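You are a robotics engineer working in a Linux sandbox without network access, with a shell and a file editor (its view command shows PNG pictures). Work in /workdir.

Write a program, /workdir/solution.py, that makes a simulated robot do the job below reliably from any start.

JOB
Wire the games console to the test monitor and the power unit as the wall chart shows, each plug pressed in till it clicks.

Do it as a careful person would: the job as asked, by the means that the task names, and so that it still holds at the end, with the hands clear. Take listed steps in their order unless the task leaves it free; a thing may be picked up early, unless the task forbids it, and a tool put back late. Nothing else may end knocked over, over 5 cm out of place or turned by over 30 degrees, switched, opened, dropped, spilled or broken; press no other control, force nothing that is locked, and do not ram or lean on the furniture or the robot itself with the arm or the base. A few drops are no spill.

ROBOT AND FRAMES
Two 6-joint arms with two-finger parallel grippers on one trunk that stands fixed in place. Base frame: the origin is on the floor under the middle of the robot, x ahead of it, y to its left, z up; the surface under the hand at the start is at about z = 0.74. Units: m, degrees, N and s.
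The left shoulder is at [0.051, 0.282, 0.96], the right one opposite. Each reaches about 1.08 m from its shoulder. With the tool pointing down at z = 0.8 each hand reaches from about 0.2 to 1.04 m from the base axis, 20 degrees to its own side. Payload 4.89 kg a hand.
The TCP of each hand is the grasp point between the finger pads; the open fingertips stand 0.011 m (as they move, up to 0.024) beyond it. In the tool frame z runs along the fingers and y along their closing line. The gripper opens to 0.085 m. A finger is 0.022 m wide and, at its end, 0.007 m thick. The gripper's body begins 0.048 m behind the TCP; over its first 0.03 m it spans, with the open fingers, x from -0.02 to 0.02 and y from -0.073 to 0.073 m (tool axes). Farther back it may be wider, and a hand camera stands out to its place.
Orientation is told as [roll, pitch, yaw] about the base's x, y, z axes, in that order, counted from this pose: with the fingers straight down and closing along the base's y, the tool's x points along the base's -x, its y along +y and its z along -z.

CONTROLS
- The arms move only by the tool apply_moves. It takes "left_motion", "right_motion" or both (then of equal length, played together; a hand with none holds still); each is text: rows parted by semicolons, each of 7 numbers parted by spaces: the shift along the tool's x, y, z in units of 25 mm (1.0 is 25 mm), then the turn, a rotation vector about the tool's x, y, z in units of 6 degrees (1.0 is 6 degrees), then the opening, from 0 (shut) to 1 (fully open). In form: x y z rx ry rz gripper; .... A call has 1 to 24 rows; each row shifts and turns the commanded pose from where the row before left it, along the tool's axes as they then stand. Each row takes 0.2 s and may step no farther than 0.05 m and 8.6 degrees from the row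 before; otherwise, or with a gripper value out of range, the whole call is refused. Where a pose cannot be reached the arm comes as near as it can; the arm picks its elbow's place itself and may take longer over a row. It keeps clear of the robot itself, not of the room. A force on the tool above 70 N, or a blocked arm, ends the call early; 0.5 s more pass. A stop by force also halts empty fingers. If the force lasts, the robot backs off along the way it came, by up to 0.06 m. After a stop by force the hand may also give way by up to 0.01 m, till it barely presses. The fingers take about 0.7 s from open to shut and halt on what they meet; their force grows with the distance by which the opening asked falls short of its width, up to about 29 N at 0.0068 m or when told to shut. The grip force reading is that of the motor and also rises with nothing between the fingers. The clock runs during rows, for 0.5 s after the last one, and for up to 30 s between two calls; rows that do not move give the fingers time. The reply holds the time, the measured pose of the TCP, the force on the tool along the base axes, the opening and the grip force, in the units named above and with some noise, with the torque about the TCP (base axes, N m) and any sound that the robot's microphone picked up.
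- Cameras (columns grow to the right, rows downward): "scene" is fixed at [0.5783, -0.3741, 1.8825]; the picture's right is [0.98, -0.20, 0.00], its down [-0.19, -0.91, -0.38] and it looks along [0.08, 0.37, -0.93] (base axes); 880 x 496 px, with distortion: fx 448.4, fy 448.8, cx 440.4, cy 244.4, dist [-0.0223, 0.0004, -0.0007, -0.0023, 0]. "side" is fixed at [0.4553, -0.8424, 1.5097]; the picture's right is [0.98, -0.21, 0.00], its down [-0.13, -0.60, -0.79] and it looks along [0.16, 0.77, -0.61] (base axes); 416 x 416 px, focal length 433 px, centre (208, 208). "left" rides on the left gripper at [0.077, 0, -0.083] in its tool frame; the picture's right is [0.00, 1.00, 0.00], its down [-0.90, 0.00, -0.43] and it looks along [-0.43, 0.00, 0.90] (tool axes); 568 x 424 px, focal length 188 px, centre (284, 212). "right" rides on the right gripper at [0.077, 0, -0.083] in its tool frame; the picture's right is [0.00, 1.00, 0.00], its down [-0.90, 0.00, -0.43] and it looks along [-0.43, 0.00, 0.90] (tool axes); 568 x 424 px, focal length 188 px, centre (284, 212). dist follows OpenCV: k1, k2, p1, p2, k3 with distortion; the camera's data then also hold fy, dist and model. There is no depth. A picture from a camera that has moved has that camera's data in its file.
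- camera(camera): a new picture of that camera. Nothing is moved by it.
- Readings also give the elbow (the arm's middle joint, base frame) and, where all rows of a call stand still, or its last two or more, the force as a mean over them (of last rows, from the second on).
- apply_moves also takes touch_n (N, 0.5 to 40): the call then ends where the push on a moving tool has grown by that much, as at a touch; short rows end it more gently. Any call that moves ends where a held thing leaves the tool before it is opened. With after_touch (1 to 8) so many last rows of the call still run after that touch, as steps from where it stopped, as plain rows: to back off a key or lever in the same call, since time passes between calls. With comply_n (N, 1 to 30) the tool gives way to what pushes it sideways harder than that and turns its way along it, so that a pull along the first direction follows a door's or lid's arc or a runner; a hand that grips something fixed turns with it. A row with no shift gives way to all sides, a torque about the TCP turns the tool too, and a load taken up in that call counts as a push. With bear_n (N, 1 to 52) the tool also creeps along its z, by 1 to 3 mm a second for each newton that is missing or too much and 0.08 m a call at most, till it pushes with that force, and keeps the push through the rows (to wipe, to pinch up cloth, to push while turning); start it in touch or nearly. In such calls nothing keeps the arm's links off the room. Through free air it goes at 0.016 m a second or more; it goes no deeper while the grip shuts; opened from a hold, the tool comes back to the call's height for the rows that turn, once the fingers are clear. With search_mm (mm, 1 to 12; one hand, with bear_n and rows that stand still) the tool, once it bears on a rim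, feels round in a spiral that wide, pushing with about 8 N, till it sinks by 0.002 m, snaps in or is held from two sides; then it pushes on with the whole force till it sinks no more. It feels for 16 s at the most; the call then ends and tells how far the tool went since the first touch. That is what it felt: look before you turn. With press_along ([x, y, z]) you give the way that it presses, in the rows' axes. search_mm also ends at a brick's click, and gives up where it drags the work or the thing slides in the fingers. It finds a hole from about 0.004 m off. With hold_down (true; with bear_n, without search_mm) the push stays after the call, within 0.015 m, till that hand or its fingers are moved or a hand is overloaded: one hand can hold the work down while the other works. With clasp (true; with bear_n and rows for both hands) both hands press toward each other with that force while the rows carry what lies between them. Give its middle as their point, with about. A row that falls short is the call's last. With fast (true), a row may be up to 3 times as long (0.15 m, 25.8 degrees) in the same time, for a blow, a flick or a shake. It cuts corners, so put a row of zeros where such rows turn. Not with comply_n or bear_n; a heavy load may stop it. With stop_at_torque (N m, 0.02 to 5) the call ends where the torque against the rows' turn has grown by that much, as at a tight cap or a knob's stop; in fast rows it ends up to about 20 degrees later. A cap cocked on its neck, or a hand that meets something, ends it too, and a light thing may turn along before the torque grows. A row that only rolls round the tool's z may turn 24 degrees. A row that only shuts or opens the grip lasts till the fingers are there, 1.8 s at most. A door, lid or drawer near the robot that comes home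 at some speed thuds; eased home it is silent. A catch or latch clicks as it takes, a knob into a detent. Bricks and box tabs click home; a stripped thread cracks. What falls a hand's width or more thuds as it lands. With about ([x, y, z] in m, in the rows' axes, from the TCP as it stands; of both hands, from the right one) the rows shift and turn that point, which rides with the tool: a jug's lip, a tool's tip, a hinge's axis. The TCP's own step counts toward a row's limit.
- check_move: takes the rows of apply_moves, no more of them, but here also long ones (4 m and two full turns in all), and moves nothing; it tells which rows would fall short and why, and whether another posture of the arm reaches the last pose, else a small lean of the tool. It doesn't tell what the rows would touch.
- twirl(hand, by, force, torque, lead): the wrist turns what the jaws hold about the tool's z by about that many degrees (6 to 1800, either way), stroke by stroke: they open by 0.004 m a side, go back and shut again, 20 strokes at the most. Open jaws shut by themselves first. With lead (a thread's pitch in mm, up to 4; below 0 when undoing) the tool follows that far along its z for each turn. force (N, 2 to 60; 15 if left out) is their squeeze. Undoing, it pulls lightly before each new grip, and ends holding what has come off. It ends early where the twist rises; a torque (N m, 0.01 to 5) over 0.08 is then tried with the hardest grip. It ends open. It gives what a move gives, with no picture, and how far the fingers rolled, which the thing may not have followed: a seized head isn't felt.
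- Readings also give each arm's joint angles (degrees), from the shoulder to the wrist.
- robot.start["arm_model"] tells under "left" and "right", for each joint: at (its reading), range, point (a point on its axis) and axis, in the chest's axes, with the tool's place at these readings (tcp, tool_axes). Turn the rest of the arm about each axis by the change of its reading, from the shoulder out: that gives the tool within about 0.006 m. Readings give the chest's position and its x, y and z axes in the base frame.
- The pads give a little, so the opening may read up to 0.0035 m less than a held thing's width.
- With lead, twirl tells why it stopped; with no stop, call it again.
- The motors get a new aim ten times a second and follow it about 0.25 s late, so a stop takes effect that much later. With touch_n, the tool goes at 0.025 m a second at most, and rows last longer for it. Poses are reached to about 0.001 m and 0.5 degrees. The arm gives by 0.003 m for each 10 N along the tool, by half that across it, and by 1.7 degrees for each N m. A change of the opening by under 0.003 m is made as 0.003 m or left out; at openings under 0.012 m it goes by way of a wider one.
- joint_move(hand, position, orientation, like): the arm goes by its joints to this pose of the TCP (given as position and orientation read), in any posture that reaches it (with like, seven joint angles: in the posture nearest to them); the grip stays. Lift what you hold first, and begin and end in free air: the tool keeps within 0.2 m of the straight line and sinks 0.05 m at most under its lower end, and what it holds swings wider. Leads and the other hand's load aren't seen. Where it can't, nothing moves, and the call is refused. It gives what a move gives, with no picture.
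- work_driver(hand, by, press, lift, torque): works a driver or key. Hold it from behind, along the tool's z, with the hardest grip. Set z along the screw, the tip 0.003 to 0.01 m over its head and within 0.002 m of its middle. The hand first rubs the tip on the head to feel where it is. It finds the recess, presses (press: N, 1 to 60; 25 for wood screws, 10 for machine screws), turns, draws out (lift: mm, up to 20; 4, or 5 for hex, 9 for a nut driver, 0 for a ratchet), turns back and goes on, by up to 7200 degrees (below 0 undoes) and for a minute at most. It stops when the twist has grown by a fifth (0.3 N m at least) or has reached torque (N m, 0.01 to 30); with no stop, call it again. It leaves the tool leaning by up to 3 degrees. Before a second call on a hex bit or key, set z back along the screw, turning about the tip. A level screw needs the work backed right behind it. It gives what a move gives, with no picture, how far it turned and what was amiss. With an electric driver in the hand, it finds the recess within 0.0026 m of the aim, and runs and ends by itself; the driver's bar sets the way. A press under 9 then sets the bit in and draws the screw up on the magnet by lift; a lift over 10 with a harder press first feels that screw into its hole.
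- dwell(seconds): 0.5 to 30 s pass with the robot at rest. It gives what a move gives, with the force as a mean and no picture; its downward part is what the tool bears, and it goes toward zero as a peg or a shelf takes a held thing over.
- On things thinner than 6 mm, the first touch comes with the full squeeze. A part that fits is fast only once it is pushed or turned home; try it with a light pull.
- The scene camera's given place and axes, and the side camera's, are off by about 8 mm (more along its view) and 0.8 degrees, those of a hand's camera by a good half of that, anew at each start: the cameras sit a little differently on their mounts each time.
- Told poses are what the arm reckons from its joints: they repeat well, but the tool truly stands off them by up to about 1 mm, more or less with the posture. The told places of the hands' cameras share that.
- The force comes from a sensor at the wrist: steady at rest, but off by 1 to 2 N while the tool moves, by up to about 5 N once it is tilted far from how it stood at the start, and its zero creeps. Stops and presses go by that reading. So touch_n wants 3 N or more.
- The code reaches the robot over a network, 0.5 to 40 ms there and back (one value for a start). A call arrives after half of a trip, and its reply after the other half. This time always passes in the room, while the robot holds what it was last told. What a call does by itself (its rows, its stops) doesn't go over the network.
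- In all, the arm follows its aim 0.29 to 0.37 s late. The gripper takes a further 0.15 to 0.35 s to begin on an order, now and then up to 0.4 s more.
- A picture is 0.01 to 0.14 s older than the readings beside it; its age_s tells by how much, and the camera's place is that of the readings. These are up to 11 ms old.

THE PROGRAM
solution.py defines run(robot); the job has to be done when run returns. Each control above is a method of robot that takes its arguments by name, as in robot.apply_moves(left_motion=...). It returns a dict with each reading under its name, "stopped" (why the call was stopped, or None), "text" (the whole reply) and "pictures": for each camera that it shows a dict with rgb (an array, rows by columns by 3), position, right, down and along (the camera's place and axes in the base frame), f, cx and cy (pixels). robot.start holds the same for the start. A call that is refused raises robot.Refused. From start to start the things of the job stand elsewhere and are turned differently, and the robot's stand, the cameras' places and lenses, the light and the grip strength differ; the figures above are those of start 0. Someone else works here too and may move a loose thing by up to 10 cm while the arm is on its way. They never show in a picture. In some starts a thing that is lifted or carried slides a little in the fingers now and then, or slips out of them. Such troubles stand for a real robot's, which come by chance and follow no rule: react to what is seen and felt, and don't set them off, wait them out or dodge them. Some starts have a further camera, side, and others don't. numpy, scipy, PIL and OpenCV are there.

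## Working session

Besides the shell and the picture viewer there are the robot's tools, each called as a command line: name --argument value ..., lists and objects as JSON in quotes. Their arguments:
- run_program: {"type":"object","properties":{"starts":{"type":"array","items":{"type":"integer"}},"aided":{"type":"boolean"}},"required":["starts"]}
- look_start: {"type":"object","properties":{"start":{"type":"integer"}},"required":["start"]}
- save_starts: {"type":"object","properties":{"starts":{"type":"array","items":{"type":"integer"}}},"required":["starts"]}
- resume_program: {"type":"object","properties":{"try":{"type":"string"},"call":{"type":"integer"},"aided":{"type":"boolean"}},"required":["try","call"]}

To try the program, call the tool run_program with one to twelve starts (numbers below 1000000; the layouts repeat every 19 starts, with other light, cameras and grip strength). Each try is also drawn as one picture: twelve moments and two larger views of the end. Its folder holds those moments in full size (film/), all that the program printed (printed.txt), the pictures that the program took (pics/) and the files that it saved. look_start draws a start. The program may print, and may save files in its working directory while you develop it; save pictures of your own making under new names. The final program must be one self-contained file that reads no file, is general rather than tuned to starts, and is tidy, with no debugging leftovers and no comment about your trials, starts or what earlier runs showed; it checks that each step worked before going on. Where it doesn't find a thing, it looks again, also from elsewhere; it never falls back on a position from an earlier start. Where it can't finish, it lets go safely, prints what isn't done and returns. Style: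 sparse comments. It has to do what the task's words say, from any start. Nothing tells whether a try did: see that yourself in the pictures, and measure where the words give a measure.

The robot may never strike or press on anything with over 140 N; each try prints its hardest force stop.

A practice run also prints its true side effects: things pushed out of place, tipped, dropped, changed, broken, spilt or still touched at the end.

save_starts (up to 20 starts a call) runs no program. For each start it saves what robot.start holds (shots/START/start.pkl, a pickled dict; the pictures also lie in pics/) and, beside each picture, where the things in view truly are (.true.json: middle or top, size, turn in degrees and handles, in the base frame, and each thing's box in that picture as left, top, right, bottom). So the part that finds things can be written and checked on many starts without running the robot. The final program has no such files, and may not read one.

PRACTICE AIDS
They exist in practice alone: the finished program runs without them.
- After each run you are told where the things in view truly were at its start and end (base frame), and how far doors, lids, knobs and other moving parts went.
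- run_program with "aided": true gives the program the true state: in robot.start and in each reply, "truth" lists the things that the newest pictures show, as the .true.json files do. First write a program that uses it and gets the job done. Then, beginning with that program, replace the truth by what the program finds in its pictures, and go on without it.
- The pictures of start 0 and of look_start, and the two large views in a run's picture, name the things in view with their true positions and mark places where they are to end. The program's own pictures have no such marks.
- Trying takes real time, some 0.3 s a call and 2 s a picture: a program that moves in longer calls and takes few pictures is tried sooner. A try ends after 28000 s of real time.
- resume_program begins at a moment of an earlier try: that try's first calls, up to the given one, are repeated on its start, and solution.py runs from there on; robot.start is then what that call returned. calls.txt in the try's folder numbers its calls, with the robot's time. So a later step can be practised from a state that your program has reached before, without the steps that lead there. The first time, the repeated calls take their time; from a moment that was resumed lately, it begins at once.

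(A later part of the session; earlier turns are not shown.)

```bash
cd /workdir && cat build.sh && cat src/a_base.py && cat src/dev_tail.py
```

```text
#!/bin/bash
cd /workdir
cat src/[a-z]_*.py src/dev_tail.py > solution.py && python3 -c "import ast;ast.parse(open('solution.py').read())"
import cv2
import numpy as np
from scipy import ndimage, optimize
from scipy.spatial.transform import Rotation

HANDS = ("left", "right")
SIDE = {"left": 1.0, "right": -1.0}
UP = np.array([0.0, 0.0, 1.0])
DOWNWARD = np.diag([-1.0, 1.0, -1.0])
FULL_WIDTH = 0.085
AJAR = 0.022
TIP = 0.024
ARM_LENGTH, WRIST_ASIDE, WRIST_LINK, HAND_LENGTH = 0.817, 0.127, 0.1, 0.242
LENS = np.array([0.077, 0.0, -0.083])
LENS_TILT = 25.5
# Where the gripper, at most ajar, begins in its camera's picture: pixels beside and below the TCP.
GRIPPER_OUTLINE = ([0, 30, 40, 48, 85, 270], [-40, -40, -29, 7, 12, 153])


def heading(yaw):
    return np.array([np.cos(np.radians(yaw)), np.sin(np.radians(yaw)), 0.0])


def wrap(angle):
    return (angle + 180.0) % 360.0 - 180.0


def axes(angles):
    return Rotation.from_euler("xyz", angles, degrees=True).as_matrix() @ DOWNWARD


class Arm:
    """One hand: keeps the commanded pose (position; roll, pitch, yaw) and turns goals into rows."""

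    def __init__(self, robot, name):
        self.robot, self.name = robot, name
        self.reply = robot.start
        self.position, self.angles = self.reading("position"), self.reading("orientation")
        self.opening = AJAR
        self.mount = np.zeros(6)
        self.shoulder = np.add(robot.start["chest position"], robot.start["arm_model"][name]["point"][0])

    def reading(self, key):
        return np.array(self.reply[f"{self.name}_{key}"], float)

    def resume(self):
        """Goes on from the measured pose."""
        turned = self.reading("orientation")
        self.position, self.angles = self.reading("position"), self.angles + wrap(turned - self.angles)

    def bearing(self, wrist):
        """The direction of the arm's plane when its wrist is at a place."""
        x, y, _ = wrist - self.shoulder
        return np.degrees(np.arctan2(y, x) + SIDE[self.name] * np.arcsin(min(1, WRIST_ASIDE / np.hypot(x, y))))

    def reaches(self, position, angles=(0, 0, 0), spare=0.012):
        fingers = axes(angles)[:, 2]
        wrist = position - HAND_LENGTH * fingers
        across = heading(self.bearing(wrist) + 90)
        link = np.cross(fingers, across)
        span = wrist - WRIST_LINK * link / np.linalg.norm(link) - self.shoulder
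        return np.linalg.norm(span - (span @ across) * across) < ARM_LENGTH - spare

    def nearest_yaw(self, position, yaw):
        """The yaw, or the nearest one that the last joint allows there."""
        middle = self.bearing(position)
        return middle + float(np.clip(wrap(yaw - middle), -165, 165))

    def rows(self, position, angles, step):
        shift, turn = position - self.position, angles - self.angles
        count = int(max(1, np.ceil(np.linalg.norm(shift) / step), np.ceil(np.linalg.norm(turn) / 7.5)))
        rows = []
        for i in range(count):
            before, after = (axes(self.angles + turn * k / count) for k in (i, i + 1))
            spin = Rotation.from_matrix(before.T @ after).as_rotvec(degrees=True)
            rows.append([*(before.T @ shift / count / 0.025), *(spin / 6), self.opening / FULL_WIDTH])
        return rows

    def send(self, rows, **options):
        text = ";".join(" ".join(f"{v:.5f}" for v in row) for row in rows)
        self.reply = self.robot.apply_moves(**{f"{self.name}_motion": text}, **options)
        return self.reply["stopped"]

    def move(self, position, angles=None, step=0.04, opening=None, **options):
        """Goes in a straight line; true if the goal was reached."""
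        position = np.array(position, float)
        angles = self.angles if angles is None else np.array(angles, float)
        if opening is not None:
            self.opening = opening
        rows = self.rows(position, angles, step)
        for first in range(0, len(rows), 24):
            if self.send(rows[first:first + 24], **options):
                break
        self.angles = angles
        self.resume()
        if self.reply["stopped"] or np.linalg.norm(self.position - position) > 0.004 or np.abs(self.angles - angles).max() > 2.5:
            return False
        self.position, self.angles = position, angles
        return True

    def press(self, direction, force, seconds):
        """Creeps along a direction till it pushes with that force; true if something clicked."""
        still = [[0, 0, 0, 0, 0, 0, self.opening / FULL_WIDTH]] * round(seconds / 0.2)
        self.send(still, bear_n=force, press_along=[float(v) for v in axes(self.angles).T @ direction])
        self.position = self.reading("position")
        return any(sound in self.reply["text"].partition("heard")[2] for sound in ("snap", "click"))

    def grip(self, opening):
        self.opening = opening
        self.send([[0, 0, 0, 0, 0, 0, opening / FULL_WIDTH]])
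        return float(self.reading("width"))

    def rest(self):
        self.reply = self.robot.dwell(seconds=0.5)
        self.resume()

    def look(self):
        self.rest()
        return View(self.robot.camera(camera=self.name)["pictures"][self.name], self.mount)

    def aim(self, lens, angles):
        """Puts the hand's camera at a place."""
        return self.move(lens - axes(angles) @ LENS, angles)

    def face(self, target, back, up, spin=0.0, yaw=0.0):
        """Looks at a target from behind and above, the camera rolled by spin, the target clear of the fingers."""
        slope = np.degrees(np.arctan2(back, up))
        turn = (Rotation.from_euler("ZYZ", [yaw, -slope, spin], degrees=True)
                * Rotation.from_euler("y", LENS_TILT - 15, degrees=True))
        return self.aim(target - back * heading(yaw) + up * UP, turn.as_euler("xyz", degrees=True))


class View:
    """A hand camera's picture; mount is the camera's shift and turn from its told place."""

    def __init__(self, picture, mount):
        self.picture = picture
        self.rgb = picture["rgb"]
        told = np.array([picture["right"], picture["down"], picture["along"]], float).T
        self.axes = told @ Rotation.from_rotvec(mount[3:]).as_matrix()
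        self.position = np.array(picture["position"], float) + told @ mount[:3]
        self.f, self.centre = picture["f"], np.array([picture["cx"], picture["cy"]])
        self.tool = told @ Rotation.from_euler("xz", [-LENS_TILT, 90], degrees=True).as_matrix().T
        self.tcp = picture["position"] - self.tool @ LENS

    def project(self, points):
        local = (points - self.position) @ self.axes
        return self.centre + self.f * local[..., :2] / np.maximum(local[..., 2:], 1e-4)

    def on_level(self, pixel, height):
        ray = self.axes @ np.append((pixel - self.centre) / self.f, 1)
        return self.position + ray * (height - self.position[2]) / ray[2]

    def sample(self, points):
        """Colours at rows x columns of points, and where neither the frame nor the gripper hides them."""
        px = self.project(points).astype(np.float32)
        u, v = px[..., 0], px[..., 1]
        colours = cv2.remap(self.rgb.astype(np.float32), u, v, cv2.INTER_LINEAR, borderMode=cv2.BORDER_REPLICATE)
        column, row = self.project(self.tcp)
        gripper = np.minimum(row + np.interp(np.abs(u - column), *GRIPPER_OUTLINE), self.rgb.shape[0] - 2)
        seen = (u > 1) & (u < self.rgb.shape[1] - 2) & (v > 1) & (v < gripper)
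        return colours, seen


np.set_printoptions(precision=4, suppress=True, linewidth=200)
_state = {"n": 0, "clock": 0.0, "robot": None}


def note(*args):
    with open("log.txt", "a") as f:
        print("[%d %.0fs]" % (_state["n"], _state["clock"]), *args, file=f)


class _Spy:
    def __init__(self, robot):
        self._r, self.start, self.Refused = robot, robot.start, robot.Refused
        _state["robot"] = self
        self.truth = []

    def __getattr__(self, name):
        def call(**kw):
            reply = getattr(self._r, name)(**kw)
            _state["n"] += 1
            _state["clock"] = reply.get("clock", _state["clock"])
            if reply.get("truth"):
                self.truth = reply["truth"]
                if name == "camera":
                    import json
                    json.dump(reply["truth"], open("truth_%03d.json" % _state["n"], "w"))
            text = reply.get("text", "")
            if "heard" in text:
                note("  heard:", text.partition("heard")[2].split("\n")[0][:60])
            if reply.get("stopped") and "touch_n" not in kw:
                note("  stopped:", reply["stopped"])
            return reply
        return call


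_run = run


def run(robot):
    _run(_Spy(robot))
```

```bash
cd /workdir && cat src/b_units.py
```

```text
TABLE = 0.74
SOCKET_HEIGHT = 0.038
RINGS = {"yellow": (200, 165, 30), "white": (205, 205, 200), "red": (170, 40, 38), "grey": (115, 118, 125)}
HOLE_RADIUS = {"yellow": 0.0045, "white": 0.0045, "red": 0.0045, "grey": 0.003}
RING_RADIUS = 0.01
# Per unit: width, panel colour, and the sockets (label, colour, place from the middle to the right).
UNITS = {
    "console": (0.26, (170, 166, 155), [("VIDEO", "yellow", -0.093), ("L", "white", -0.051),
                                        ("R", "red", -0.009), ("9 V", "grey", 0.0918)]),
    "monitor": (0.22, (52, 53, 55), [("VIDEO", "yellow", -0.078), ("L", "white", -0.036),
                                     ("R", "red", 0.006), ("12 V", "grey", 0.076)]),
    "power unit": (0.15, (40, 80, 115), [("9 V", "grey", -0.036), ("12 V", "grey", 0.036)]),
}


def normalised(rows):
    rows = rows - rows.mean(-1, keepdims=True)
    return rows / np.sqrt((rows ** 2).sum(-1, keepdims=True) + 25.0 * rows.shape[-1])


def socket_pattern():
    """Sample places round a socket's middle (across, up) and their kinds: hole, ring, panel."""
    def circle(radius, degrees):
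        return [(radius * np.cos(a), radius * np.sin(a)) for a in np.radians(degrees)]
    hole, ring = circle(0.001, range(0, 360, 120)), circle(0.007, range(0, 360, 45))
    panel = circle(0.015, (-30, 0, 25, 155, 180, 210)) + circle(0.022, (-15, 10, 170, 195))
    return np.array(hole + ring + panel), np.repeat([0, 1, 2], [len(hole), len(ring), len(panel)])


def search_units(view, names, height, low, high, cell=0.002):
    """Best (score, front middle, yaw) of each unit between two corners, by its row of sockets."""
    xs, ys = np.arange(low[0], high[0], cell), np.arange(low[1], high[1], cell)
    grid = np.stack([*np.meshgrid(xs, ys, indexing="ij"), np.full((len(xs), len(ys)), height)], -1)
    places, kinds = socket_pattern()
    samples = [view.sample(grid + (0, -across, up)) for across, up in places]
    seen = np.all([s[1] for s in samples], 0)
    colours = normalised(np.concatenate([s[0] for s in samples], -1))
    found = {}
    for name in names:
        _, panel, sockets = UNITS[name]
        maps = {}
        for colour in {s[1] for s in sockets}:
            model = np.array([(25, 25, 25), RINGS[colour], panel], np.float32)[kinds]
            maps[colour] = ndimage.maximum_filter(colours @ normalised(model.ravel()) * seen, (3, 1))
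        best = (-1.0, None, None)
        for yaw in np.arange(-30, 31, 2.0):
            total = sum(ndimage.shift(maps[colour], np.round(-place * heading(yaw - 90)[:2] / cell), order=0)
                        for _, colour, place in sockets) / len(sockets)
            peak = np.unravel_index(np.argmax(total), total.shape)
            if total[peak] > best[0]:
                best = (float(total[peak]), grid[peak].copy(), yaw)
        found[name] = best
    return found


def find_socket(view, guess, yaw, panel, colour, reach, cell=0.0005):
    """The pixel of a socket's middle near a guess, or None."""
    half, slack = int(0.0125 / cell), int(reach / cell)
    steps = np.arange(-half - slack, half + slack + 1) * cell
    across = heading(yaw - 90)
    patch, seen = view.sample(guess + steps[None, :, None] * across - steps[:, None, None] * UP)
    inner = steps[slack:-slack]
    radius = np.hypot(inner[:, None], inner[None, :])
    kinds = (radius > HOLE_RADIUS[colour]).astype(int) + (radius > RING_RADIUS)
    model = np.array([(25, 25, 25), RINGS[colour], panel], np.float32)[kinds]
    pixel = np.linalg.norm(guess - view.position) / view.f
    model = cv2.GaussianBlur(model, (0, 0), 0.7 * pixel / cell)
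    mask = np.repeat((radius < 0.0125)[..., None], 3, -1).astype(np.float32)
    score = np.nan_to_num(cv2.matchTemplate(patch, model, cv2.TM_CCOEFF_NORMED, mask=mask), posinf=0)
    row, column = np.unravel_index(np.argmax(score), score.shape)
    if score[row, column] < 0.75 or min(row, column) < 1 or max(row, column) >= 2 * slack:
        return None
    if not seen[row:row + len(inner), column:column + len(inner)].all():
        return None
    down, right = row - slack + vertex(score[row - 1:row + 2, column]), column - slack + vertex(score[row, column - 1:column + 2])
    return view.project(guess + right * cell * across - down * cell * UP)


def vertex(three):
    return 0.5 * (three[0] - three[2]) / min(three[0] - 2 * three[1] + three[2], -1e-9)


class Unit:
    """A box on the bench: the middle of its front at socket height, and the way its plugs go in."""

    def __init__(self, name, front, yaw):
        self.name, self.front, self.yaw = name, np.array(front, float), float(yaw)
        self.width, self.panel, sockets = UNITS[name]
        self.sockets = {label: (colour, place) for label, colour, place in sockets}

    def socket(self, label):
        return self.front + self.sockets[label][1] * heading(self.yaw - 90)

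    def distance(self, points):
        """How far points stand from the unit, seen from above."""
        offset = points - self.front
        return np.hypot(np.maximum(-offset @ heading(self.yaw), 0),
                        np.maximum(np.abs(offset @ heading(self.yaw + 90)) - self.width / 2, 0))

    def sightings(self, view, reach, labels=None):
        found = {label: find_socket(view, self.socket(label), self.yaw, self.panel, self.sockets[label][0], reach)
                 for label in labels or self.sockets}
        return {label: pixel for label, pixel in found.items() if pixel is not None}

    def refit(self, view, label, free):
        """Corrects the unit's pose by its free sockets, if the wanted one is seen."""
        places = {name: view.on_level(pixel, self.front[2]) for name, pixel in self.sightings(view, 0.012, free).items()}
        if label not in places:
            return False
        first, *_, last = [name for name in self.sockets if name in places] * 2
        span = places[first] - places[last]
        if np.linalg.norm(span) > 0.06:
            self.yaw = float(np.degrees(np.arctan2(-span[0], span[1])))
        self.front = self.front + places[label] - self.socket(label)
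        return True

    def sought(self, view, reach):
        """This unit as found afresh within reach of its known place, or None."""
        corner = np.array([reach + 0.05, reach + self.width / 2, 0])
        score, front, yaw = search_units(view, [self.name], self.front[2], self.front - corner, self.front + corner)[self.name]
        return Unit(self.name, front, yaw) if score > 0.7 else None


def adjust(units, sightings):
    """Fits a camera's mount and the units' poses to sightings (picture, unit's name, label, pixel)."""
    names = sorted({s[1] for s in sightings})

    def unpack(values):
        return {name: Unit(name, [*pose[:2], values[6]], pose[2] * 100) for name, pose in zip(names, values[7:].reshape(-1, 3))}

    def residuals(values):
        fitted = unpack(values)
        views = {id(p): View(p, values[:6]) for p in {id(s[0]): s[0] for s in sightings}.values()}
        errors = [views[id(p)].project(fitted[name].socket(label)) - pixel for p, name, label, pixel in sightings]
        return np.concatenate([*errors, values[:3] / 0.02, values[3:6] / 0.04])

    start = np.concatenate([np.zeros(6), [units[names[0]].front[2]],
                            *[[*units[name].front[:2], units[name].yaw / 100] for name in names]])
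    fit = optimize.least_squares(residuals, start, loss="soft_l1", f_scale=0.4, x_scale=0.01)
    return fit.x[:6], unpack(fit.x), float(np.median(np.abs(fit.fun[:-6])))


def calibrate(units, pictures):
    """A camera's mount, the units' poses and the misfit in pixels, from several pictures of the sockets."""
    mount, units, misfit = np.zeros(6), dict(units), np.inf
    for reach in (0.03, 0.012, 0.005):
        sightings = [(picture, name, label, pixel) for picture in pictures for name, unit in units.items()
                     if np.linalg.norm(unit.front - picture["position"]) < 0.45
                     for label, pixel in unit.sightings(View(picture, mount), reach).items()]
        if len(sightings) < 10:
            return mount, units, np.inf
        mount, fitted, misfit = adjust(units, sightings)
        units.update(fitted)
    if len({id(s[0]) for s in sightings}) < 4:
        misfit = np.inf
    return mount, units, misfit
```

```bash
cd /workdir && cat src/c_plugs.py
```

```text
COLOURS = ("yellow", "white", "red", "grey")
PLUG_RADIUS = 0.006
CELL = 0.001
# From the middle of a plug's body: its half length, the end of the strain relief, the end of the metal tip.
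BODY, RELIEF, NOSE = 0.0135, -0.022, 0.022


class Plug:
    """A loose plug: the middle of its body and the way its tip points."""

    def __init__(self, colour, middle, yaw, score):
        self.colour, self.middle, self.yaw, self.score = colour, middle, yaw, score

    def apart(self, other):
        return float(np.linalg.norm((self.middle - other.middle)[:2]))


def plug_model(colour, blur):
    """How a plug looks in its colour's map; rows run from the cord to the tip."""
    along, across = np.mgrid[-38:35, -13:14] * CELL
    body = (np.abs(along) < BODY) & (np.abs(across) < PLUG_RADIUS)
    cord = (along < 0) & (np.abs(across) < np.where(along > RELIEF, 0.0035, 0.002))
    tip = (along > 0) & (along < NOSE) & (np.abs(across) < 0.0035)
    model = np.maximum(body, 0.8 * cord).astype(np.float32)
    if colour == "white":
        model -= 1.2 * cv2.GaussianBlur(np.maximum(model, tip), (0, 0), 4) * (model == 0)
    if colour == "grey":
        model = np.maximum(model, 0.3 * tip).astype(np.float32)
    return cv2.GaussianBlur(model, (0, 0), blur / CELL)


class Plan:
    """A picture laid flat on the bench, as one map for each colour of lead."""

    def __init__(self, view, low, high, units):
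        self.view, self.low = view, np.array([low[0], low[1], TABLE + PLUG_RADIUS])
        cells = np.mgrid[:int((high[0] - low[0]) / CELL), :int((high[1] - low[1]) / CELL), :1]
        points = self.low + np.moveaxis(cells[..., 0], 0, -1) * CELL
        colours, self.seen = view.sample(points)
        for unit in units:
            self.seen &= unit.distance(points) > 0.002
        logs = np.log(colours + 8)
        light = logs.mean(-1)
        self.tones = np.stack([light, logs[..., 2] - logs[..., :2].mean(-1), logs[..., 0] - logs[..., 1]], -1)
        self.tones -= self.bare_bench()
        light, blue, red = np.moveaxis(self.tones, -1, 0)
        yellow, scarlet = np.clip((-blue - red) / 0.8, 0, 1), np.clip((red + 0.3 * blue) / 0.8, 0, 1)
        tinted = np.clip(3 * (yellow + scarlet), 0, 1)
        grey = 0.6 * np.clip(blue / 0.07, 0, 1.2) * np.clip(-light / 0.1, 0, 1) + 0.4 * np.clip(-light / 0.3, 0, 1)
        self.maps = {"yellow": yellow, "red": scarlet, "white": np.clip(light / 0.2, -1, 1.3) * (1 - tinted) - tinted,
                     "grey": grey * (1 - tinted) * np.clip((light + 1.2) / 0.4, 0, 1)}
        self.maps = {colour: (values * self.seen).astype(np.float32) for colour, values in self.maps.items()}
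        disc = cv2.getStructuringElement(cv2.MORPH_ELLIPSE, (11, 11))
        ridge = cv2.morphologyEx(light.astype(np.float32), cv2.MORPH_TOPHAT, disc)
        masks = {"yellow": yellow > 0.5, "red": scarlet > 0.5, "grey": cv2.GaussianBlur(self.maps["grey"], (0, 0), 1) > 0.55,
                 "white": (self.maps["white"] > 0.2) & ((ridge > 0.14) | (light > 0.14))}
        self.masks = {colour: ndimage.binary_opening(mask & self.seen, np.ones((2, 2))) for colour, mask in masks.items()}
        self.anything = np.any(list(self.masks.values()), 0)
        for colour, values in self.maps.items():
            hidden = ndimage.binary_dilation(self.foreign(colour))
            self.maps[colour] = np.where(hidden, cv2.morphologyEx(values, cv2.MORPH_CLOSE, disc), values)

    def foreign(self, colour):
        return np.any([mask for other, mask in self.masks.items() if other != colour], 0)

    def bare_bench(self):
        """The bench's own tones under the leads; what lies beyond its edges is taken out of seen."""
        small = cv2.resize(self.tones, None, fx=0.2, fy=0.2, interpolation=cv2.INTER_AREA)
        usual = np.median(self.tones[self.seen], 0) if self.seen.any() else np.zeros(3)
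        neutral = (np.abs(small[..., 1:] - usual[1:]).max(-1) < 0.12) & (np.abs(small[..., 0] - usual[0]) < 0.9)
        bench = ndimage.binary_closing(np.pad(neutral, 4, "edge"), iterations=4)[4:-4, 4:-4]
        size = self.seen.shape[::-1]
        self.seen &= cv2.resize(bench.astype(np.uint8), size, interpolation=cv2.INTER_NEAREST) > 0
        bare = neutral & (cv2.resize(self.seen.astype(np.float32), neutral.shape[::-1], interpolation=cv2.INTER_AREA) > 0.9)
        weights = bare.astype(np.float32)
        for _ in range(3):
            total = cv2.GaussianBlur(weights, (0, 0), 4)[..., None]
            smooth = (cv2.GaussianBlur(small * weights[..., None], (0, 0), 4) + 1e-4 * usual) / (total + 1e-4)
            weights = bare * np.exp(-(((small - smooth) / (0.2, 0.03, 0.03)) ** 2).sum(-1)).astype(np.float32)
        return cv2.resize(smooth.astype(np.float32), size)

    def patch(self, values, middle, yaw, rows, columns):
        """A map cut out round a place, its rows running along yaw."""
        forward, left = heading(yaw)[1::-1], heading(yaw + 90)[1::-1]
        origin = (middle - self.low)[1::-1] / CELL + rows[0] * forward + columns[0] * left
        return cv2.warpAffine(values, np.stack([left, forward, origin], 1), (columns[1] - columns[0] + 1, rows[1] - rows[0] + 1),
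                              flags=cv2.INTER_LINEAR | cv2.WARP_INVERSE_MAP)

    def match(self, colour, model, middle, yaw, slack):
        patch = self.patch(self.maps[colour], middle, yaw, (-38 - slack, 34 + slack), (-13 - slack, 13 + slack))
        product = cv2.matchTemplate(patch, model - model.mean(), cv2.TM_CCORR) / model.size
        box = np.full_like(model, 1 / model.size)
        spread = cv2.matchTemplate(patch * patch, box, cv2.TM_CCORR) - cv2.matchTemplate(patch, box, cv2.TM_CCORR) ** 2
        scores = product / (model.std() * np.sqrt(np.maximum(spread, 0) + 0.1 * model.var()))
        row, column = np.unravel_index(np.argmax(scores), scores.shape)
        shift = (row - slack) * heading(yaw) + (column - slack) * heading(yaw + 90)
        return Plug(colour, middle + shift * CELL, wrap(yaw), float(scores[row, column]))

    def around(self, values, plug, along, across):
        """A map between two places along a plug and to both sides of it, in cells."""
        return self.patch(np.ascontiguousarray(values, np.float32), plug.middle, plug.yaw, along, (-across, across))

    def plausible(self, plug):
        """Whether it is in full view, as thick as a plug, and goes on as a thinner cord."""
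        def thickness(along, across):
            return np.maximum(self.around(self.maps[plug.colour], plug, along, across), 0).sum(1).mean()
        body = min(thickness(along, 8) for along in ((-12, -5), (-4, 3), (4, 10)))
        cord = thickness((-38, -26), 6)
        if self.around(self.seen, plug, (-30, 20), 7).mean() < 0.9 or cord > 0.8 * body:
            return False
        if plug.colour == "grey":
            return body > 6.5 and cord > 0.15 * body and 0.03 < self.around(self.tones[..., 1], plug, (-10, 10), 3).mean() < 0.11
        return body > (4.5 if plug.colour == "white" else 6.5)

    def plugs(self, colour, least=0.6):
        """The plugs of one colour, the surest first."""
        thick = cv2.GaussianBlur(np.maximum(self.maps[colour], 0), (0, 0), 4)
        peaks = np.argwhere((thick == ndimage.maximum_filter(thick, 11)) & (thick > 0.2))
        fits = []
        for peak in sorted(peaks, key=lambda p: -thick[tuple(p)])[:25]:
            middle = self.low + np.append(peak, 0) * CELL
            model = plug_model(colour, 0.0005 + 0.8 * np.linalg.norm(middle - self.view.position) / self.view.f)
            best = max((self.match(colour, model, middle, yaw, 9) for yaw in range(0, 360, 12)), key=lambda p: p.score)
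            if best.score > least - 0.05:
                fits.append(max((self.match(colour, model, best.middle, best.yaw + turn, 2) for turn in range(-8, 9, 2)),
                                key=lambda p: p.score))
        found = []
        for plug in sorted(fits, key=lambda p: -p.score):
            if plug.score > least and self.plausible(plug) and not any(overlapping(plug, other) for other in found):
                found.append(plug)
        return found

    def covered(self, plug):
        """Whether another lead runs over the plug."""
        return self.around(self.foreign(plug.colour), plug, (-17, 12), 3).sum() > 14

    def neighbours(self, plug):
        """How much of other leads lies in the fingers' way, on the plug's right and left."""
        beside = self.around(self.anything, plug, (-18, 10), 15).sum(0)
        near = self.around(self.foreign(plug.colour), plug, (-18, 10), 15).sum(0)
        return beside[:6].sum() + near[6:15].sum(), beside[-6:].sum() + near[16:-6].sum()

    def cord(self, plug, step=0.005):
        """Places along a plug's cord, each with the way that leads back to the plug."""
        own = cv2.GaussianBlur(self.masks[plug.colour].astype(np.float32), (0, 0), 1.5)
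        spot, spots = Plug(plug.colour, plug.middle + RELIEF * heading(plug.yaw), plug.yaw, 0), []
        while len(spots) < 30:
            ways = [(self.patch(own, spot.middle, spot.yaw + turn, (-16, -2), (0, 0)).mean() - abs(turn) / 400, turn)
                    for turn in range(-28, 29, 4)]
            fit, turn = max(ways)
            if fit < 0.15:
                break
            spot = Plug(plug.colour, spot.middle - step * heading(spot.yaw + turn), spot.yaw + turn, fit)
            spots.append(spot)
        return spots

    def clutter(self, spot):
        """How much besides the cord itself lies where the fingers would pinch it."""
        others = self.around(self.anything | ~self.seen, spot, (-14, 14), 17)
        others[:, 12:23] = self.around(self.foreign(spot.colour), spot, (-14, 14), 5)
        return others.sum()

    def room(self, points):
        """The distance from places to the nearest lead or edge."""
        free = ndimage.distance_transform_edt(np.pad(self.seen & ~self.anything, 1))[1:-1, 1:-1] * CELL
        return ndimage.map_coordinates(free, np.moveaxis((points - self.low)[..., :2] / CELL, -1, 0), order=0)


def overlapping(plug, other):
    offset = plug.middle - other.middle
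    return abs(offset @ heading(other.yaw)) < 0.028 and abs(offset @ heading(other.yaw + 90)) < 0.009
```

```bash
cd /workdir && cat src/d_job.py
```

```text
GRIP_BACK = 0.005
REACH_AHEAD = NOSE + GRIP_BACK
TRAVEL_HEIGHT = 0.105
LEAD_LENGTH = 0.53
UNIT_HEIGHT = 0.066
# The ajar gripper's half width, and the height over its fingertips.
GRIPPER_SHAPE = ((0.018, 0), (0.025, 0.005), (0.025, 0.04), (0.044, 0.047), (0.049, 0.057), (0.053, 0.066), (0.058, 0.08))
PHONO = {"VIDEO": "yellow", "L": "white", "R": "red"}


class Bench:
    def __init__(self, robot):
        self.arms = {name: Arm(robot, name) for name in HANDS}
        self.units, self.seated, self.loose = {}, set(), []
        self.table, self.middle = TABLE, -0.07
        self.parked = set()
        self.partner = self.spare = None

    def park(self, arm):
        if arm.name not in self.parked:
            arm.move([*arm.position[:2], max(arm.position[2], self.table + 0.15)])
            arm.move([0.5, self.middle + SIDE[arm.name] * 0.55, self.table + 0.26], [0, 0, 0])
            self.parked.add(arm.name)

    def use(self, name):
        """That arm, with the other one out of its way."""
        for other in HANDS:
            if other != name:
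                self.park(self.arms[other])
        self.parked.discard(name)
        return self.arms[name]

    def find_units(self):
        best = {}
        for back, aside, pitch in ((0.42, 0.2, -42), (0.5, 0.3, -36), (0.36, 0.25, -48)):
            for arm in self.arms.values():
                arm.opening = AJAR
                arm.aim(np.array([back, self.middle + SIDE[arm.name] * aside, TABLE + 0.26]), [0, pitch, 0])
            for arm in self.arms.values():
                for name, fit in search_units(arm.look(), UNITS, TABLE + SOCKET_HEIGHT, (0.55, -0.75), (1.1, 0.55)).items():
                    best[name] = max(best.get(name, fit), fit, key=lambda f: f[0])
            note("units", best)
            if min(fit[0] for fit in best.values()) > 0.75:
                self.units = {name: Unit(name, *fit[1:]) for name, fit in best.items()}
                return True
        return False

    def calibrate(self, arm, names):
        """Finds how the hand's camera sits, and measures the units with it."""
        target, pictures = np.mean([self.units[name].front for name in names], 0), []
        for views in (((0.28, 0.12, 0, 0), (0.21, 0.14, 45, 30), (0.11, 0.17, 0, 0), (0.21, 0.14, -45, -30)),
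                      ((0.18, 0.16, -25, -15), (0.24, 0.18, 0, 0), (0.18, 0.16, 25, 15))):
            for view in views:
                arm.face(target, *view)
                pictures.append(arm.look().picture)
            mount, units, misfit = calibrate(self.units, pictures)
            note("calibrated", arm.name, mount, misfit, {n: (units[n].front, units[n].yaw) for n in names})
            if misfit < 0.3:
                arm.mount = mount
                self.units.update({name: units[name] for name in names})
                return True
        return False

    def steady(self, arm, unit):
        """Eases a unit back against the rail, which then takes the push of the plugs."""
        forward = heading(unit.yaw)
        spot = unit.front - 0.032 * forward + 0.019 * UP
        arm.move(spot + 0.09 * UP, [0, -15, unit.yaw], opening=0)
        arm.move(spot)
        for _ in range(6):
            arm.press(forward, 28, 2.4)
            if arm.reading("ft_force") @ forward < -25:
                break
        slid = (arm.position - unit.front) @ forward + 0.016
        unit.front = unit.front + slid * forward
        note("steadied", unit.name, slid, unit.front)
        arm.move(arm.position - 0.03 * forward)
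        arm.move(arm.position + 0.09 * UP, opening=AJAR)

    def study(self, view, centre, half, colours):
        """Brings the list of loose plugs up to date from one picture."""
        plan = Plan(view, centre[:2] - half, centre[:2] + half, self.units.values())
        seats = [view.on_level(view.project(self.units[name].socket(label) - BODY * heading(self.units[name].yaw)), plan.low[2])
                 for name, label in self.seated]
        found = [plug for colour in colours for plug in plan.plugs(colour, 0.68 if colour == "grey" else 0.58)
                 if all(np.linalg.norm(plug.middle - seat) > 0.015 for seat in seats)]
        kept = [old for old in self.loose if old.colour not in colours or not (
            plan.around(plan.seen, old, (-30, 20), 7).mean() > 0.95
            or any(new.colour == old.colour and overlapping(new, old) for new in found))]
        self.loose = kept + found
        note("found", [(p.colour[0], p.middle[:2].round(3), round(p.yaw), round(p.score, 2)) for p in found])
        return plan, found

    def survey(self, arm, aside, colours=COLOURS, height=0.3, back=0.18):
        """Looks down on a strip of the bench, so far to the left of its middle."""
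        side = SIDE[arm.name]
        centre = np.array([np.mean([unit.front[0] for unit in self.units.values()]) - back, self.middle + aside, self.table + height])
        arm.move([*arm.position[:2], max(arm.position[2], self.table + TRAVEL_HEIGHT)])
        arm.aim(centre + (0, -0.02 * side, 0), [0, 0, 90 * side])
        return self.study(arm.look(), centre, np.array([0.25, 0.2]), colours)

    def known(self, colour):
        """The surest plugs of a colour, as many as are still loose."""
        count = sum(unit.sockets[label][0] == colour and (unit.name, label) not in self.seated
                    for unit in self.units.values() for label in unit.sockets)
        return sorted((p for p in self.loose if p.colour == colour), key=lambda p: -p.score)[:count], count

    def end(self, colour, side):
        """The loose plug of a colour that lies farthest to one side, if it can be told."""
        plugs, count = self.known(colour)
        plug = max(plugs, key=lambda p: side * p.middle[1], default=None)
        if plug and (len(plugs) == count or side * (plug.middle[1] - self.middle) > 0):
            return plug
        return None

    def search(self, choose, colour, side):
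        """What choose picks from the known plugs; the bench is looked over till it picks one."""
        views = [(side * aside, 0.3, 0.18) for aside in (0.26, 0.06, -0.12, -0.29)]
        views += [(side * aside, 0.24, back) for aside in (0.33, 0.18, 0.03, -0.12, -0.3) for back in (0.1, 0.27)]
        for aside, height, back in views:
            if choose():
                break
            self.survey(self.use("left" if aside > 0 else "right"), aside, [colour], height, back)
        return choose()

    def look_at(self, arm, plug, aside=0.0):
        over = plug.middle + 0.02 * heading(plug.yaw) + aside * heading(plug.yaw + 90) + 0.1 * UP
        arm.move([*arm.position[:2], max(arm.position[2], self.table + TRAVEL_HEIGHT)], opening=AJAR)
        arm.move(over, [0, 0, arm.nearest_yaw(over, plug.yaw)])
        return arm.look()

    def inspect(self, arm, plug):
        """The plug as seen from close above, with the plan of that picture; or None."""
        for _ in range(3):
            self.loose = [p for p in self.loose if p is not plug]
            plan, found = self.study(self.look_at(arm, plug), plug.middle, 0.17, COLOURS)
            found = [p for p in found if p.colour == plug.colour]
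            if not found:
                break
            plug, expected = min(found, key=plug.apart), plug
            if plug.apart(expected) < 0.02 and abs(wrap(plug.yaw - expected.yaw)) < 25:
                return plug, plan
        return None, None

    def overhung(self, arm, plug, plan):
        """Whether another lead lies or hangs over the plug; seen from its side, a hanging one covers it."""
        right, left = plan.neighbours(plug)
        note("neighbours", round(right), round(left), "covered", plan.covered(plug))
        if plan.covered(plug):
            return True
        for amount, aside in ((right, -0.045), (left, 0.045)):
            if amount > 25:
                view = self.look_at(arm, plug, aside)
                if Plan(view, plug.middle - 0.07, plug.middle + 0.07, self.units.values()).covered(plug):
                    return True
        return False

    def lean(self, place, yaw, most):
        """The least roll with which the gripper clears the units and seated plugs there, or None."""
        shape = np.array([(x, side * y, -z) for x in (-0.016, 0, 0.016) for side in (-1, 1) for y, z in GRIPPER_SHAPE])
        posts = [self.units[name].socket(label) - out * heading(self.units[name].yaw)
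                 for name, label in self.seated for out in (0.005, 0.02, 0.035)]
        for roll in sorted(range(-most, most + 1, 4), key=abs):
            points = np.append(place[:2], self.table) + shape @ axes([roll, 0, yaw]).T
            points = points[points[:, 2] < self.table + UNIT_HEIGHT + 0.003]
            low = points[points[:, 2] < self.table + SOCKET_HEIGHT + 0.012]
            if (all(unit.distance(points).min() > 0.003 for unit in self.units.values())
                    and all(np.linalg.norm((low - post)[:, :2], axis=1).min() > 0.012 for post in posts)):
                return roll
        return None

    def pinch(self, arm, place, yaw, roll, opening, lift):
        """Comes down till the fingertips touch and shuts; gives their height at the touch and the width."""
        angles = [roll, 0, arm.nearest_yaw(place, yaw)]
        up = -axes(angles)[:, 2]
        corner = (opening / 2 + 0.007) * np.sin(np.radians(abs(roll)))
        floor = np.append(place[:2], self.table + PLUG_RADIUS) + (TIP + (corner - PLUG_RADIUS) / up[2]) * up
        arm.move(floor + 0.075 * up, angles, opening=opening)
        arm.rest()
        arm.move(floor + 0.045 * up, angles)
        if arm.move(floor + 0.008 * up, step=0.005, touch_n=5):
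            arm.move(floor - 0.008 * up, step=0.002, touch_n=4)
        touch = (arm.position - floor) @ up
        if touch > 0.0075:
            note("blocked at", touch)
            return touch, 0.0
        arm.move(floor + (touch + (lift if touch < 0.002 else 0.0003)) * up, angles)
        width = arm.grip(0)
        note("pinched", "roll", roll, "touch %.4f width %.4f" % (touch, width))
        return touch, width

    def let_go(self, arm):
        arm.grip(AJAR)
        arm.move(arm.position - 0.02 * axes(arm.angles)[:, 2])
        arm.move([*arm.position[:2], self.table + TRAVEL_HEIGHT])

    def carry(self, arm, position, angles=None):
        """Moves the held lead; false if it caught on something or was lost."""
        arrived = arm.move(position, angles, step=0.02, touch_n=6)
        if not arrived:
            note("carry ended", arm.reply["stopped"], arm.position - position, arm.reading("ft_force"), arm.reading("width"))
        return arrived and arm.reading("width") > 0.002

    def take(self, arm, plug, roll, crowded):
        """Picks a plug up; gives how far its axis lies beyond the TCP, or None."""
        lift = 0.0003 if roll else 0.002
        touch, width = self.pinch(arm, plug.middle - GRIP_BACK * heading(plug.yaw), plug.yaw, roll, 0.017 if crowded or roll else AJAR, lift)
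        height = touch + 0.0003 if touch >= 0.002 else lift
        if width > 0.0127 and touch < 0.002:
            # A cord beside the plug is in the jaws too: pinch above it.
            arm.grip(0.019)
            arm.move(arm.position + (0.0043 - height) * UP)
            height, width = 0.0043, arm.grip(0)
            note("pinched higher", width)
        if not 0.0105 < width < 0.0127:
            self.let_go(arm)
            return None
        self.loose.remove(plug)
        self.carry(arm, arm.position - 0.02 * heading(plug.yaw) + 0.004 * UP)
        return height + TIP - PLUG_RADIUS

    def pull_out(self, arm, plug, plan):
        """Draws a plug that cannot be pinched into the open by its cord; gives where to expect it."""
        spots = [(plan.clutter(spot) + 2 * i, spot, self.lean(spot.middle, spot.yaw, 8)) for i, spot in enumerate(plan.cord(plug))]
        spots = [s for s in spots[2:] if s[2] is not None and arm.reaches(s[1].middle + TIP * UP)]
        if not spots:
            note("no place on the cord")
            return plug
        cost, spot, roll = min(spots, key=lambda s: s[0])
        note("pulling out", plug.colour, "at", spot.middle, spot.yaw, "cost", cost, "of", len(spots))
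        _, width = self.pinch(arm, spot.middle, spot.yaw, roll, 0.016, 0.0003)
        if 0.002 < width < 0.006:
            away = max(0, 0.1 - min(unit.distance(spot.middle) for unit in self.units.values()))
            shift = -(min(spot.apart(plug), 0.1) + 0.015) * heading(spot.yaw) - (away, 0, 0)
            self.carry(arm, arm.position + 0.008 * UP)
            self.carry(arm, arm.position + shift)
            self.loose.remove(plug)
            plug = Plug(plug.colour, spot.middle + shift + spot.apart(plug) * heading(spot.yaw), spot.yaw, plug.score)
            self.loose.append(plug)
        self.let_go(arm)
        return plug

    def lay_down(self, arm, colour, taker):
        """Lays the held plug on a free place that the taker reaches; gives where to expect it."""
        front = min(unit.front[0] for unit in self.units.values())
        over = np.array([front - 0.1, arm.position[1], self.table + TRAVEL_HEIGHT + 0.02])
        while not taker.reaches(over) and abs(over[1] - taker.shoulder[1]) > 0.1:
            over[1] += 0.02 * SIDE[taker.name]
        self.carry(arm, [*arm.position[:2], self.table + TRAVEL_HEIGHT])
        self.carry(arm, over, [0, 0, np.clip(arm.angles[2], -60, 60)])
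        plan = Plan(arm.look(), arm.position - 0.25, arm.position + 0.25, self.units.values())
        grid = np.mgrid[-0.2:0.05:0.01, -0.16:0.16:0.01].reshape(2, -1).T + arm.position[:2]
        places = np.array([(x, y, self.table + PLUG_RADIUS) for x, y in grid])
        worth = np.minimum(plan.room(places), 0.035) - 0.08 * np.linalg.norm((places - arm.position)[:, :2], axis=1)
        worth -= [place[0] > front - 0.1 or not (arm.reaches(place) and taker.reaches(place + 0.1 * UP, spare=0.04)) for place in places]
        place = places[np.argmax(worth)]
        note("laying down", colour, place, worth.max())
        self.carry(arm, place + 0.05 * UP)
        arm.move(arm.position - 0.032 * UP, step=0.004, touch_n=4)
        arm.move(arm.position + 0.001 * UP)
        plug = Plug(colour, np.append(arm.position[:2], place[2]), wrap(arm.angles[2]), 0.8)
        self.loose.append(plug)
        self.let_go(arm)
        return plug

    def stance(self, unit, label, side):
        """The hand for a socket, and the roll that it needs to get there."""
        home = unit.socket(label) + 0.02 * UP
        for hand in sorted(HANDS, key=lambda h: -side * SIDE[h]):
            for roll in range(0, 25, 4):
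                angles = [-SIDE[hand] * roll, 0, unit.yaw]
                if self.arms[hand].reaches(home, angles):
                    return hand, angles[0]
        return "left" if home[1] > 0 else "right", -np.sign(home[1]) * 24

    def sight(self, arm, unit, label):
        """Measures a socket again with the plug in the hand."""
        free = [name for name in unit.sockets if (unit.name, name) not in self.seated]
        for aside in (0.06, 0.085, -0.06):
            spot = unit.socket(label) - 0.05 * heading(unit.yaw) + aside * SIDE[arm.name] * heading(unit.yaw + 90)
            if not self.carry(arm, [*spot[:2], self.table + TRAVEL_HEIGHT - 0.01], [0, 0, unit.yaw]):
                return False
            before = unit.socket(label)
            if unit.refit(arm.look(), label, free):
                note("socket", unit.name, label, unit.socket(label), (unit.socket(label) - before) * 1000, round(unit.yaw, 1))
                return True
        return False

    def seat(self, arm, unit, label, roll, drop):
        """Presses the held plug into a socket; true once it has clicked."""
        self.carry(arm, [*arm.position[:2], self.table + TRAVEL_HEIGHT - 0.01])
        if not self.sight(arm, unit, label):
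            return False
        forward, angles = heading(unit.yaw), [roll, 0, unit.yaw]
        up = -axes(angles)[:, 2]
        mouth = unit.socket(label) - REACH_AHEAD * forward + drop * up
        if not (self.carry(arm, mouth - 0.012 * forward + 0.03 * up, angles) and self.carry(arm, mouth - 0.009 * forward)):
            return False
        for rise in (0, 0.0017, -0.0017):
            line = mouth + rise * up
            arm.rest()
            arm.move(line - 0.006 * forward, angles)
            if arm.reading("width") < 0.009 or arm.move(line + 0.014 * forward, step=0.001, touch_n=4):
                note("no touch")
                break
            touch = arm.position
            clicked = arm.press(forward, 25, 1.6)
            frame = np.array([forward, np.cross(up, forward), up]) * 1000
            note("pressed", rise, "touch", (frame @ (touch - mouth)).round(1), "travel", (frame @ (arm.position - touch)).round(1), clicked, arm.reading("ft_force"))
            if not clicked and (arm.position - touch) @ forward > 0.002:
                clicked = arm.press(forward, 45, 1.6)
                note("harder", "travel", (frame @ (arm.position - touch)).round(1), clicked, arm.reading("ft_force"))
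            if clicked:
                arm.rest()
                arm.move(arm.position - 0.0005 * forward)
                self.let_go(arm)
                self.seated.add((unit.name, label))
                return True
            arm.move(mouth - 0.009 * forward, angles)
        arm.move(mouth - 0.02 * forward, angles)
        return False

    def far_greys(self):
        plugs = [p for p in self.loose if p.colour == "grey" and p.middle[1] < self.middle + 0.02]
        return sorted(plugs, key=lambda p: -p.score)[:2]

    def tug(self, arm, plug):
        """Draws the held grey plug to the left till its other end is seen to follow."""
        other, self.partner, self.spare = self.arms["right"], None, None
        self.parked.discard("right")

        def far_ends():
            self.survey(other, -0.26, ["grey"])
            if len(self.far_greys()) < 2:
                self.survey(other, -0.12, ["grey"])
            return self.far_greys()

        before = far_ends()
        self.carry(arm, arm.position + 0.015 * UP)
        for pull in (0.08, 0.04, 0.04):
            if not before or not self.carry(arm, arm.position + (0, pull, 0)):
                break
            after = far_ends()
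            shifts = [min(p.apart(q) for q in before) for p in after]
            spans = [np.linalg.norm((p.middle - arm.position)[:2]) for p in after]
            note("tug", np.round(shifts, 3), np.round(spans, 3))
            moved = [p for p, shift, span in zip(after, shifts, spans) if shift > max(0.02, max(shifts) / 2) and span < LEAD_LENGTH + 0.02]
            if len(moved) == 1 and len(after) <= len(before):
                self.partner, self.spare = moved[0], next((p for p in after if p is not moved[0]), None)
                break
        self.park(other)
        return self.partner is not None

    def follow(self):
        """The far grey plug that is the tugged lead's, if the two can still be told apart."""
        def strays(plugs, expected):
            return min([0.06] + [p.apart(expected) for p in plugs]) if expected else 0.06
        plugs = self.far_greys()
        fits = sorted([(strays([p], self.partner) + strays([q for q in plugs if q is not p], self.spare), i) for i, p in enumerate(plugs)]
                      + [(0.08 + strays(plugs, self.spare), -1)])
        if fits[0][1] < 0 or fits[0][0] > 0.1 or fits[1][0] - fits[0][0] < 0.015:
            return None
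        return plugs[fits[0][1]]

    def connect(self, name, label, side, choose=None, in_hand=None, patient=False):
        """Gets a plug into a socket; when patient, it leaves one that lies under another lead for later."""
        unit = self.units[name]
        colour = unit.sockets[label][0]
        choose = choose or (lambda: self.end(colour, side))
        awkward = False
        for _ in range(8):
            if (name, label) in self.seated:
                break
            hand, roll = self.stance(unit, label, side)
            plug = self.search(choose, colour, side)
            if plug is None:
                break
            over = plug.middle + 0.02 * heading(plug.yaw) + 0.1 * UP
            arm = self.use(hand if self.arms[hand].reaches(over) else HANDS[hand == "left"])
            note("== ", name, label, hand, roll, "by", arm.name)
            plug, plan = self.inspect(arm, plug)
            if plug is None or choose() is not plug:
                continue
            lean = self.lean(plug.middle - GRIP_BACK * heading(plug.yaw), plug.yaw, 16)
            if awkward or lean is None or self.overhung(arm, plug, plan):
                if patient:
                    break
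                moved, awkward = self.pull_out(arm, plug, plan), False
            else:
                drop = self.take(arm, plug, lean, max(plan.neighbours(plug)) > 25)
                if drop is None:
                    awkward = True
                    continue
                if lean == 0 and arm.name == hand and (not in_hand or in_hand(arm, plug)) and self.seat(arm, unit, label, roll, drop):
                    break
                if arm.reading("width") < 0.002:
                    note("LOST")
                    self.let_go(arm)
                    continue
                moved = self.lay_down(arm, colour, self.arms[hand])
            if choose == self.follow:
                self.partner = moved
        return (name, label) in self.seated

    def shaded(self, name, label, side):
        """How much the cord from a socket would hang over other loose plugs."""
        unit = self.units[name]
        colour = unit.sockets[label][0]
        path = [unit.socket(label) - out * heading(unit.yaw) - side * aside * heading(unit.yaw + 90)
                for out, aside in ((0.02, 0), (0.05, 0), (0.08, 0.01), (0.11, 0.03), (0.13, 0.06), (0.15, 0.1))]
        gaps = [min(np.linalg.norm((p.middle - point)[:2]) for point in path) for p in self.loose if p.colour != colour]
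        return sum(np.exp(-(gap / 0.035) ** 2) for gap in gaps)

    def wire_phono(self, name, side):
        waiting = [label for label in PHONO if (name, label) not in self.seated]
        for patient in (True, False):
            todo, waiting = waiting, []
            while todo:
                label = min(todo, key=lambda l: self.shaded(name, l, side) + side * self.units[name].socket(l)[1])
                todo.remove(label)
                if not self.connect(name, label, side, patient=patient and bool(todo or waiting)):
                    waiting.append(label)

    def wire_supply(self):
        if not self.connect("console", "9 V", 1, in_hand=self.tug):
            return
        if not self.connect("power unit", "9 V", -1, choose=self.follow):
            return
        self.connect("monitor", "12 V", 1)
        self.connect("power unit", "12 V", -1)


def run(robot):
    bench = Bench(robot)
    bench.find_units()
    bench.calibrate(bench.use("left"), ("console", "monitor"))
    bench.steady(bench.arms["left"], bench.units["console"])
    bench.calibrate(bench.use("right"), ("monitor", "power unit"))
    for name in ("monitor", "power unit"):
        bench.steady(bench.arms["right"], bench.units[name])
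    console, power = bench.units["console"], bench.units["power unit"]
    bench.middle = (console.front[1] + console.width / 2 + power.front[1] - power.width / 2) / 2
    for hand in ("left", "right"):
        arm = bench.use(hand)
        for aside in (0.14, 0.29):
            bench.survey(arm, SIDE[hand] * aside)
    for _ in range(2):
        bench.wire_phono("monitor", -1)
        bench.wire_supply()
        bench.wire_phono("console", 1)
    for arm in bench.arms.values():
        bench.park(arm)
    print(len(bench.seated), "seated")
```

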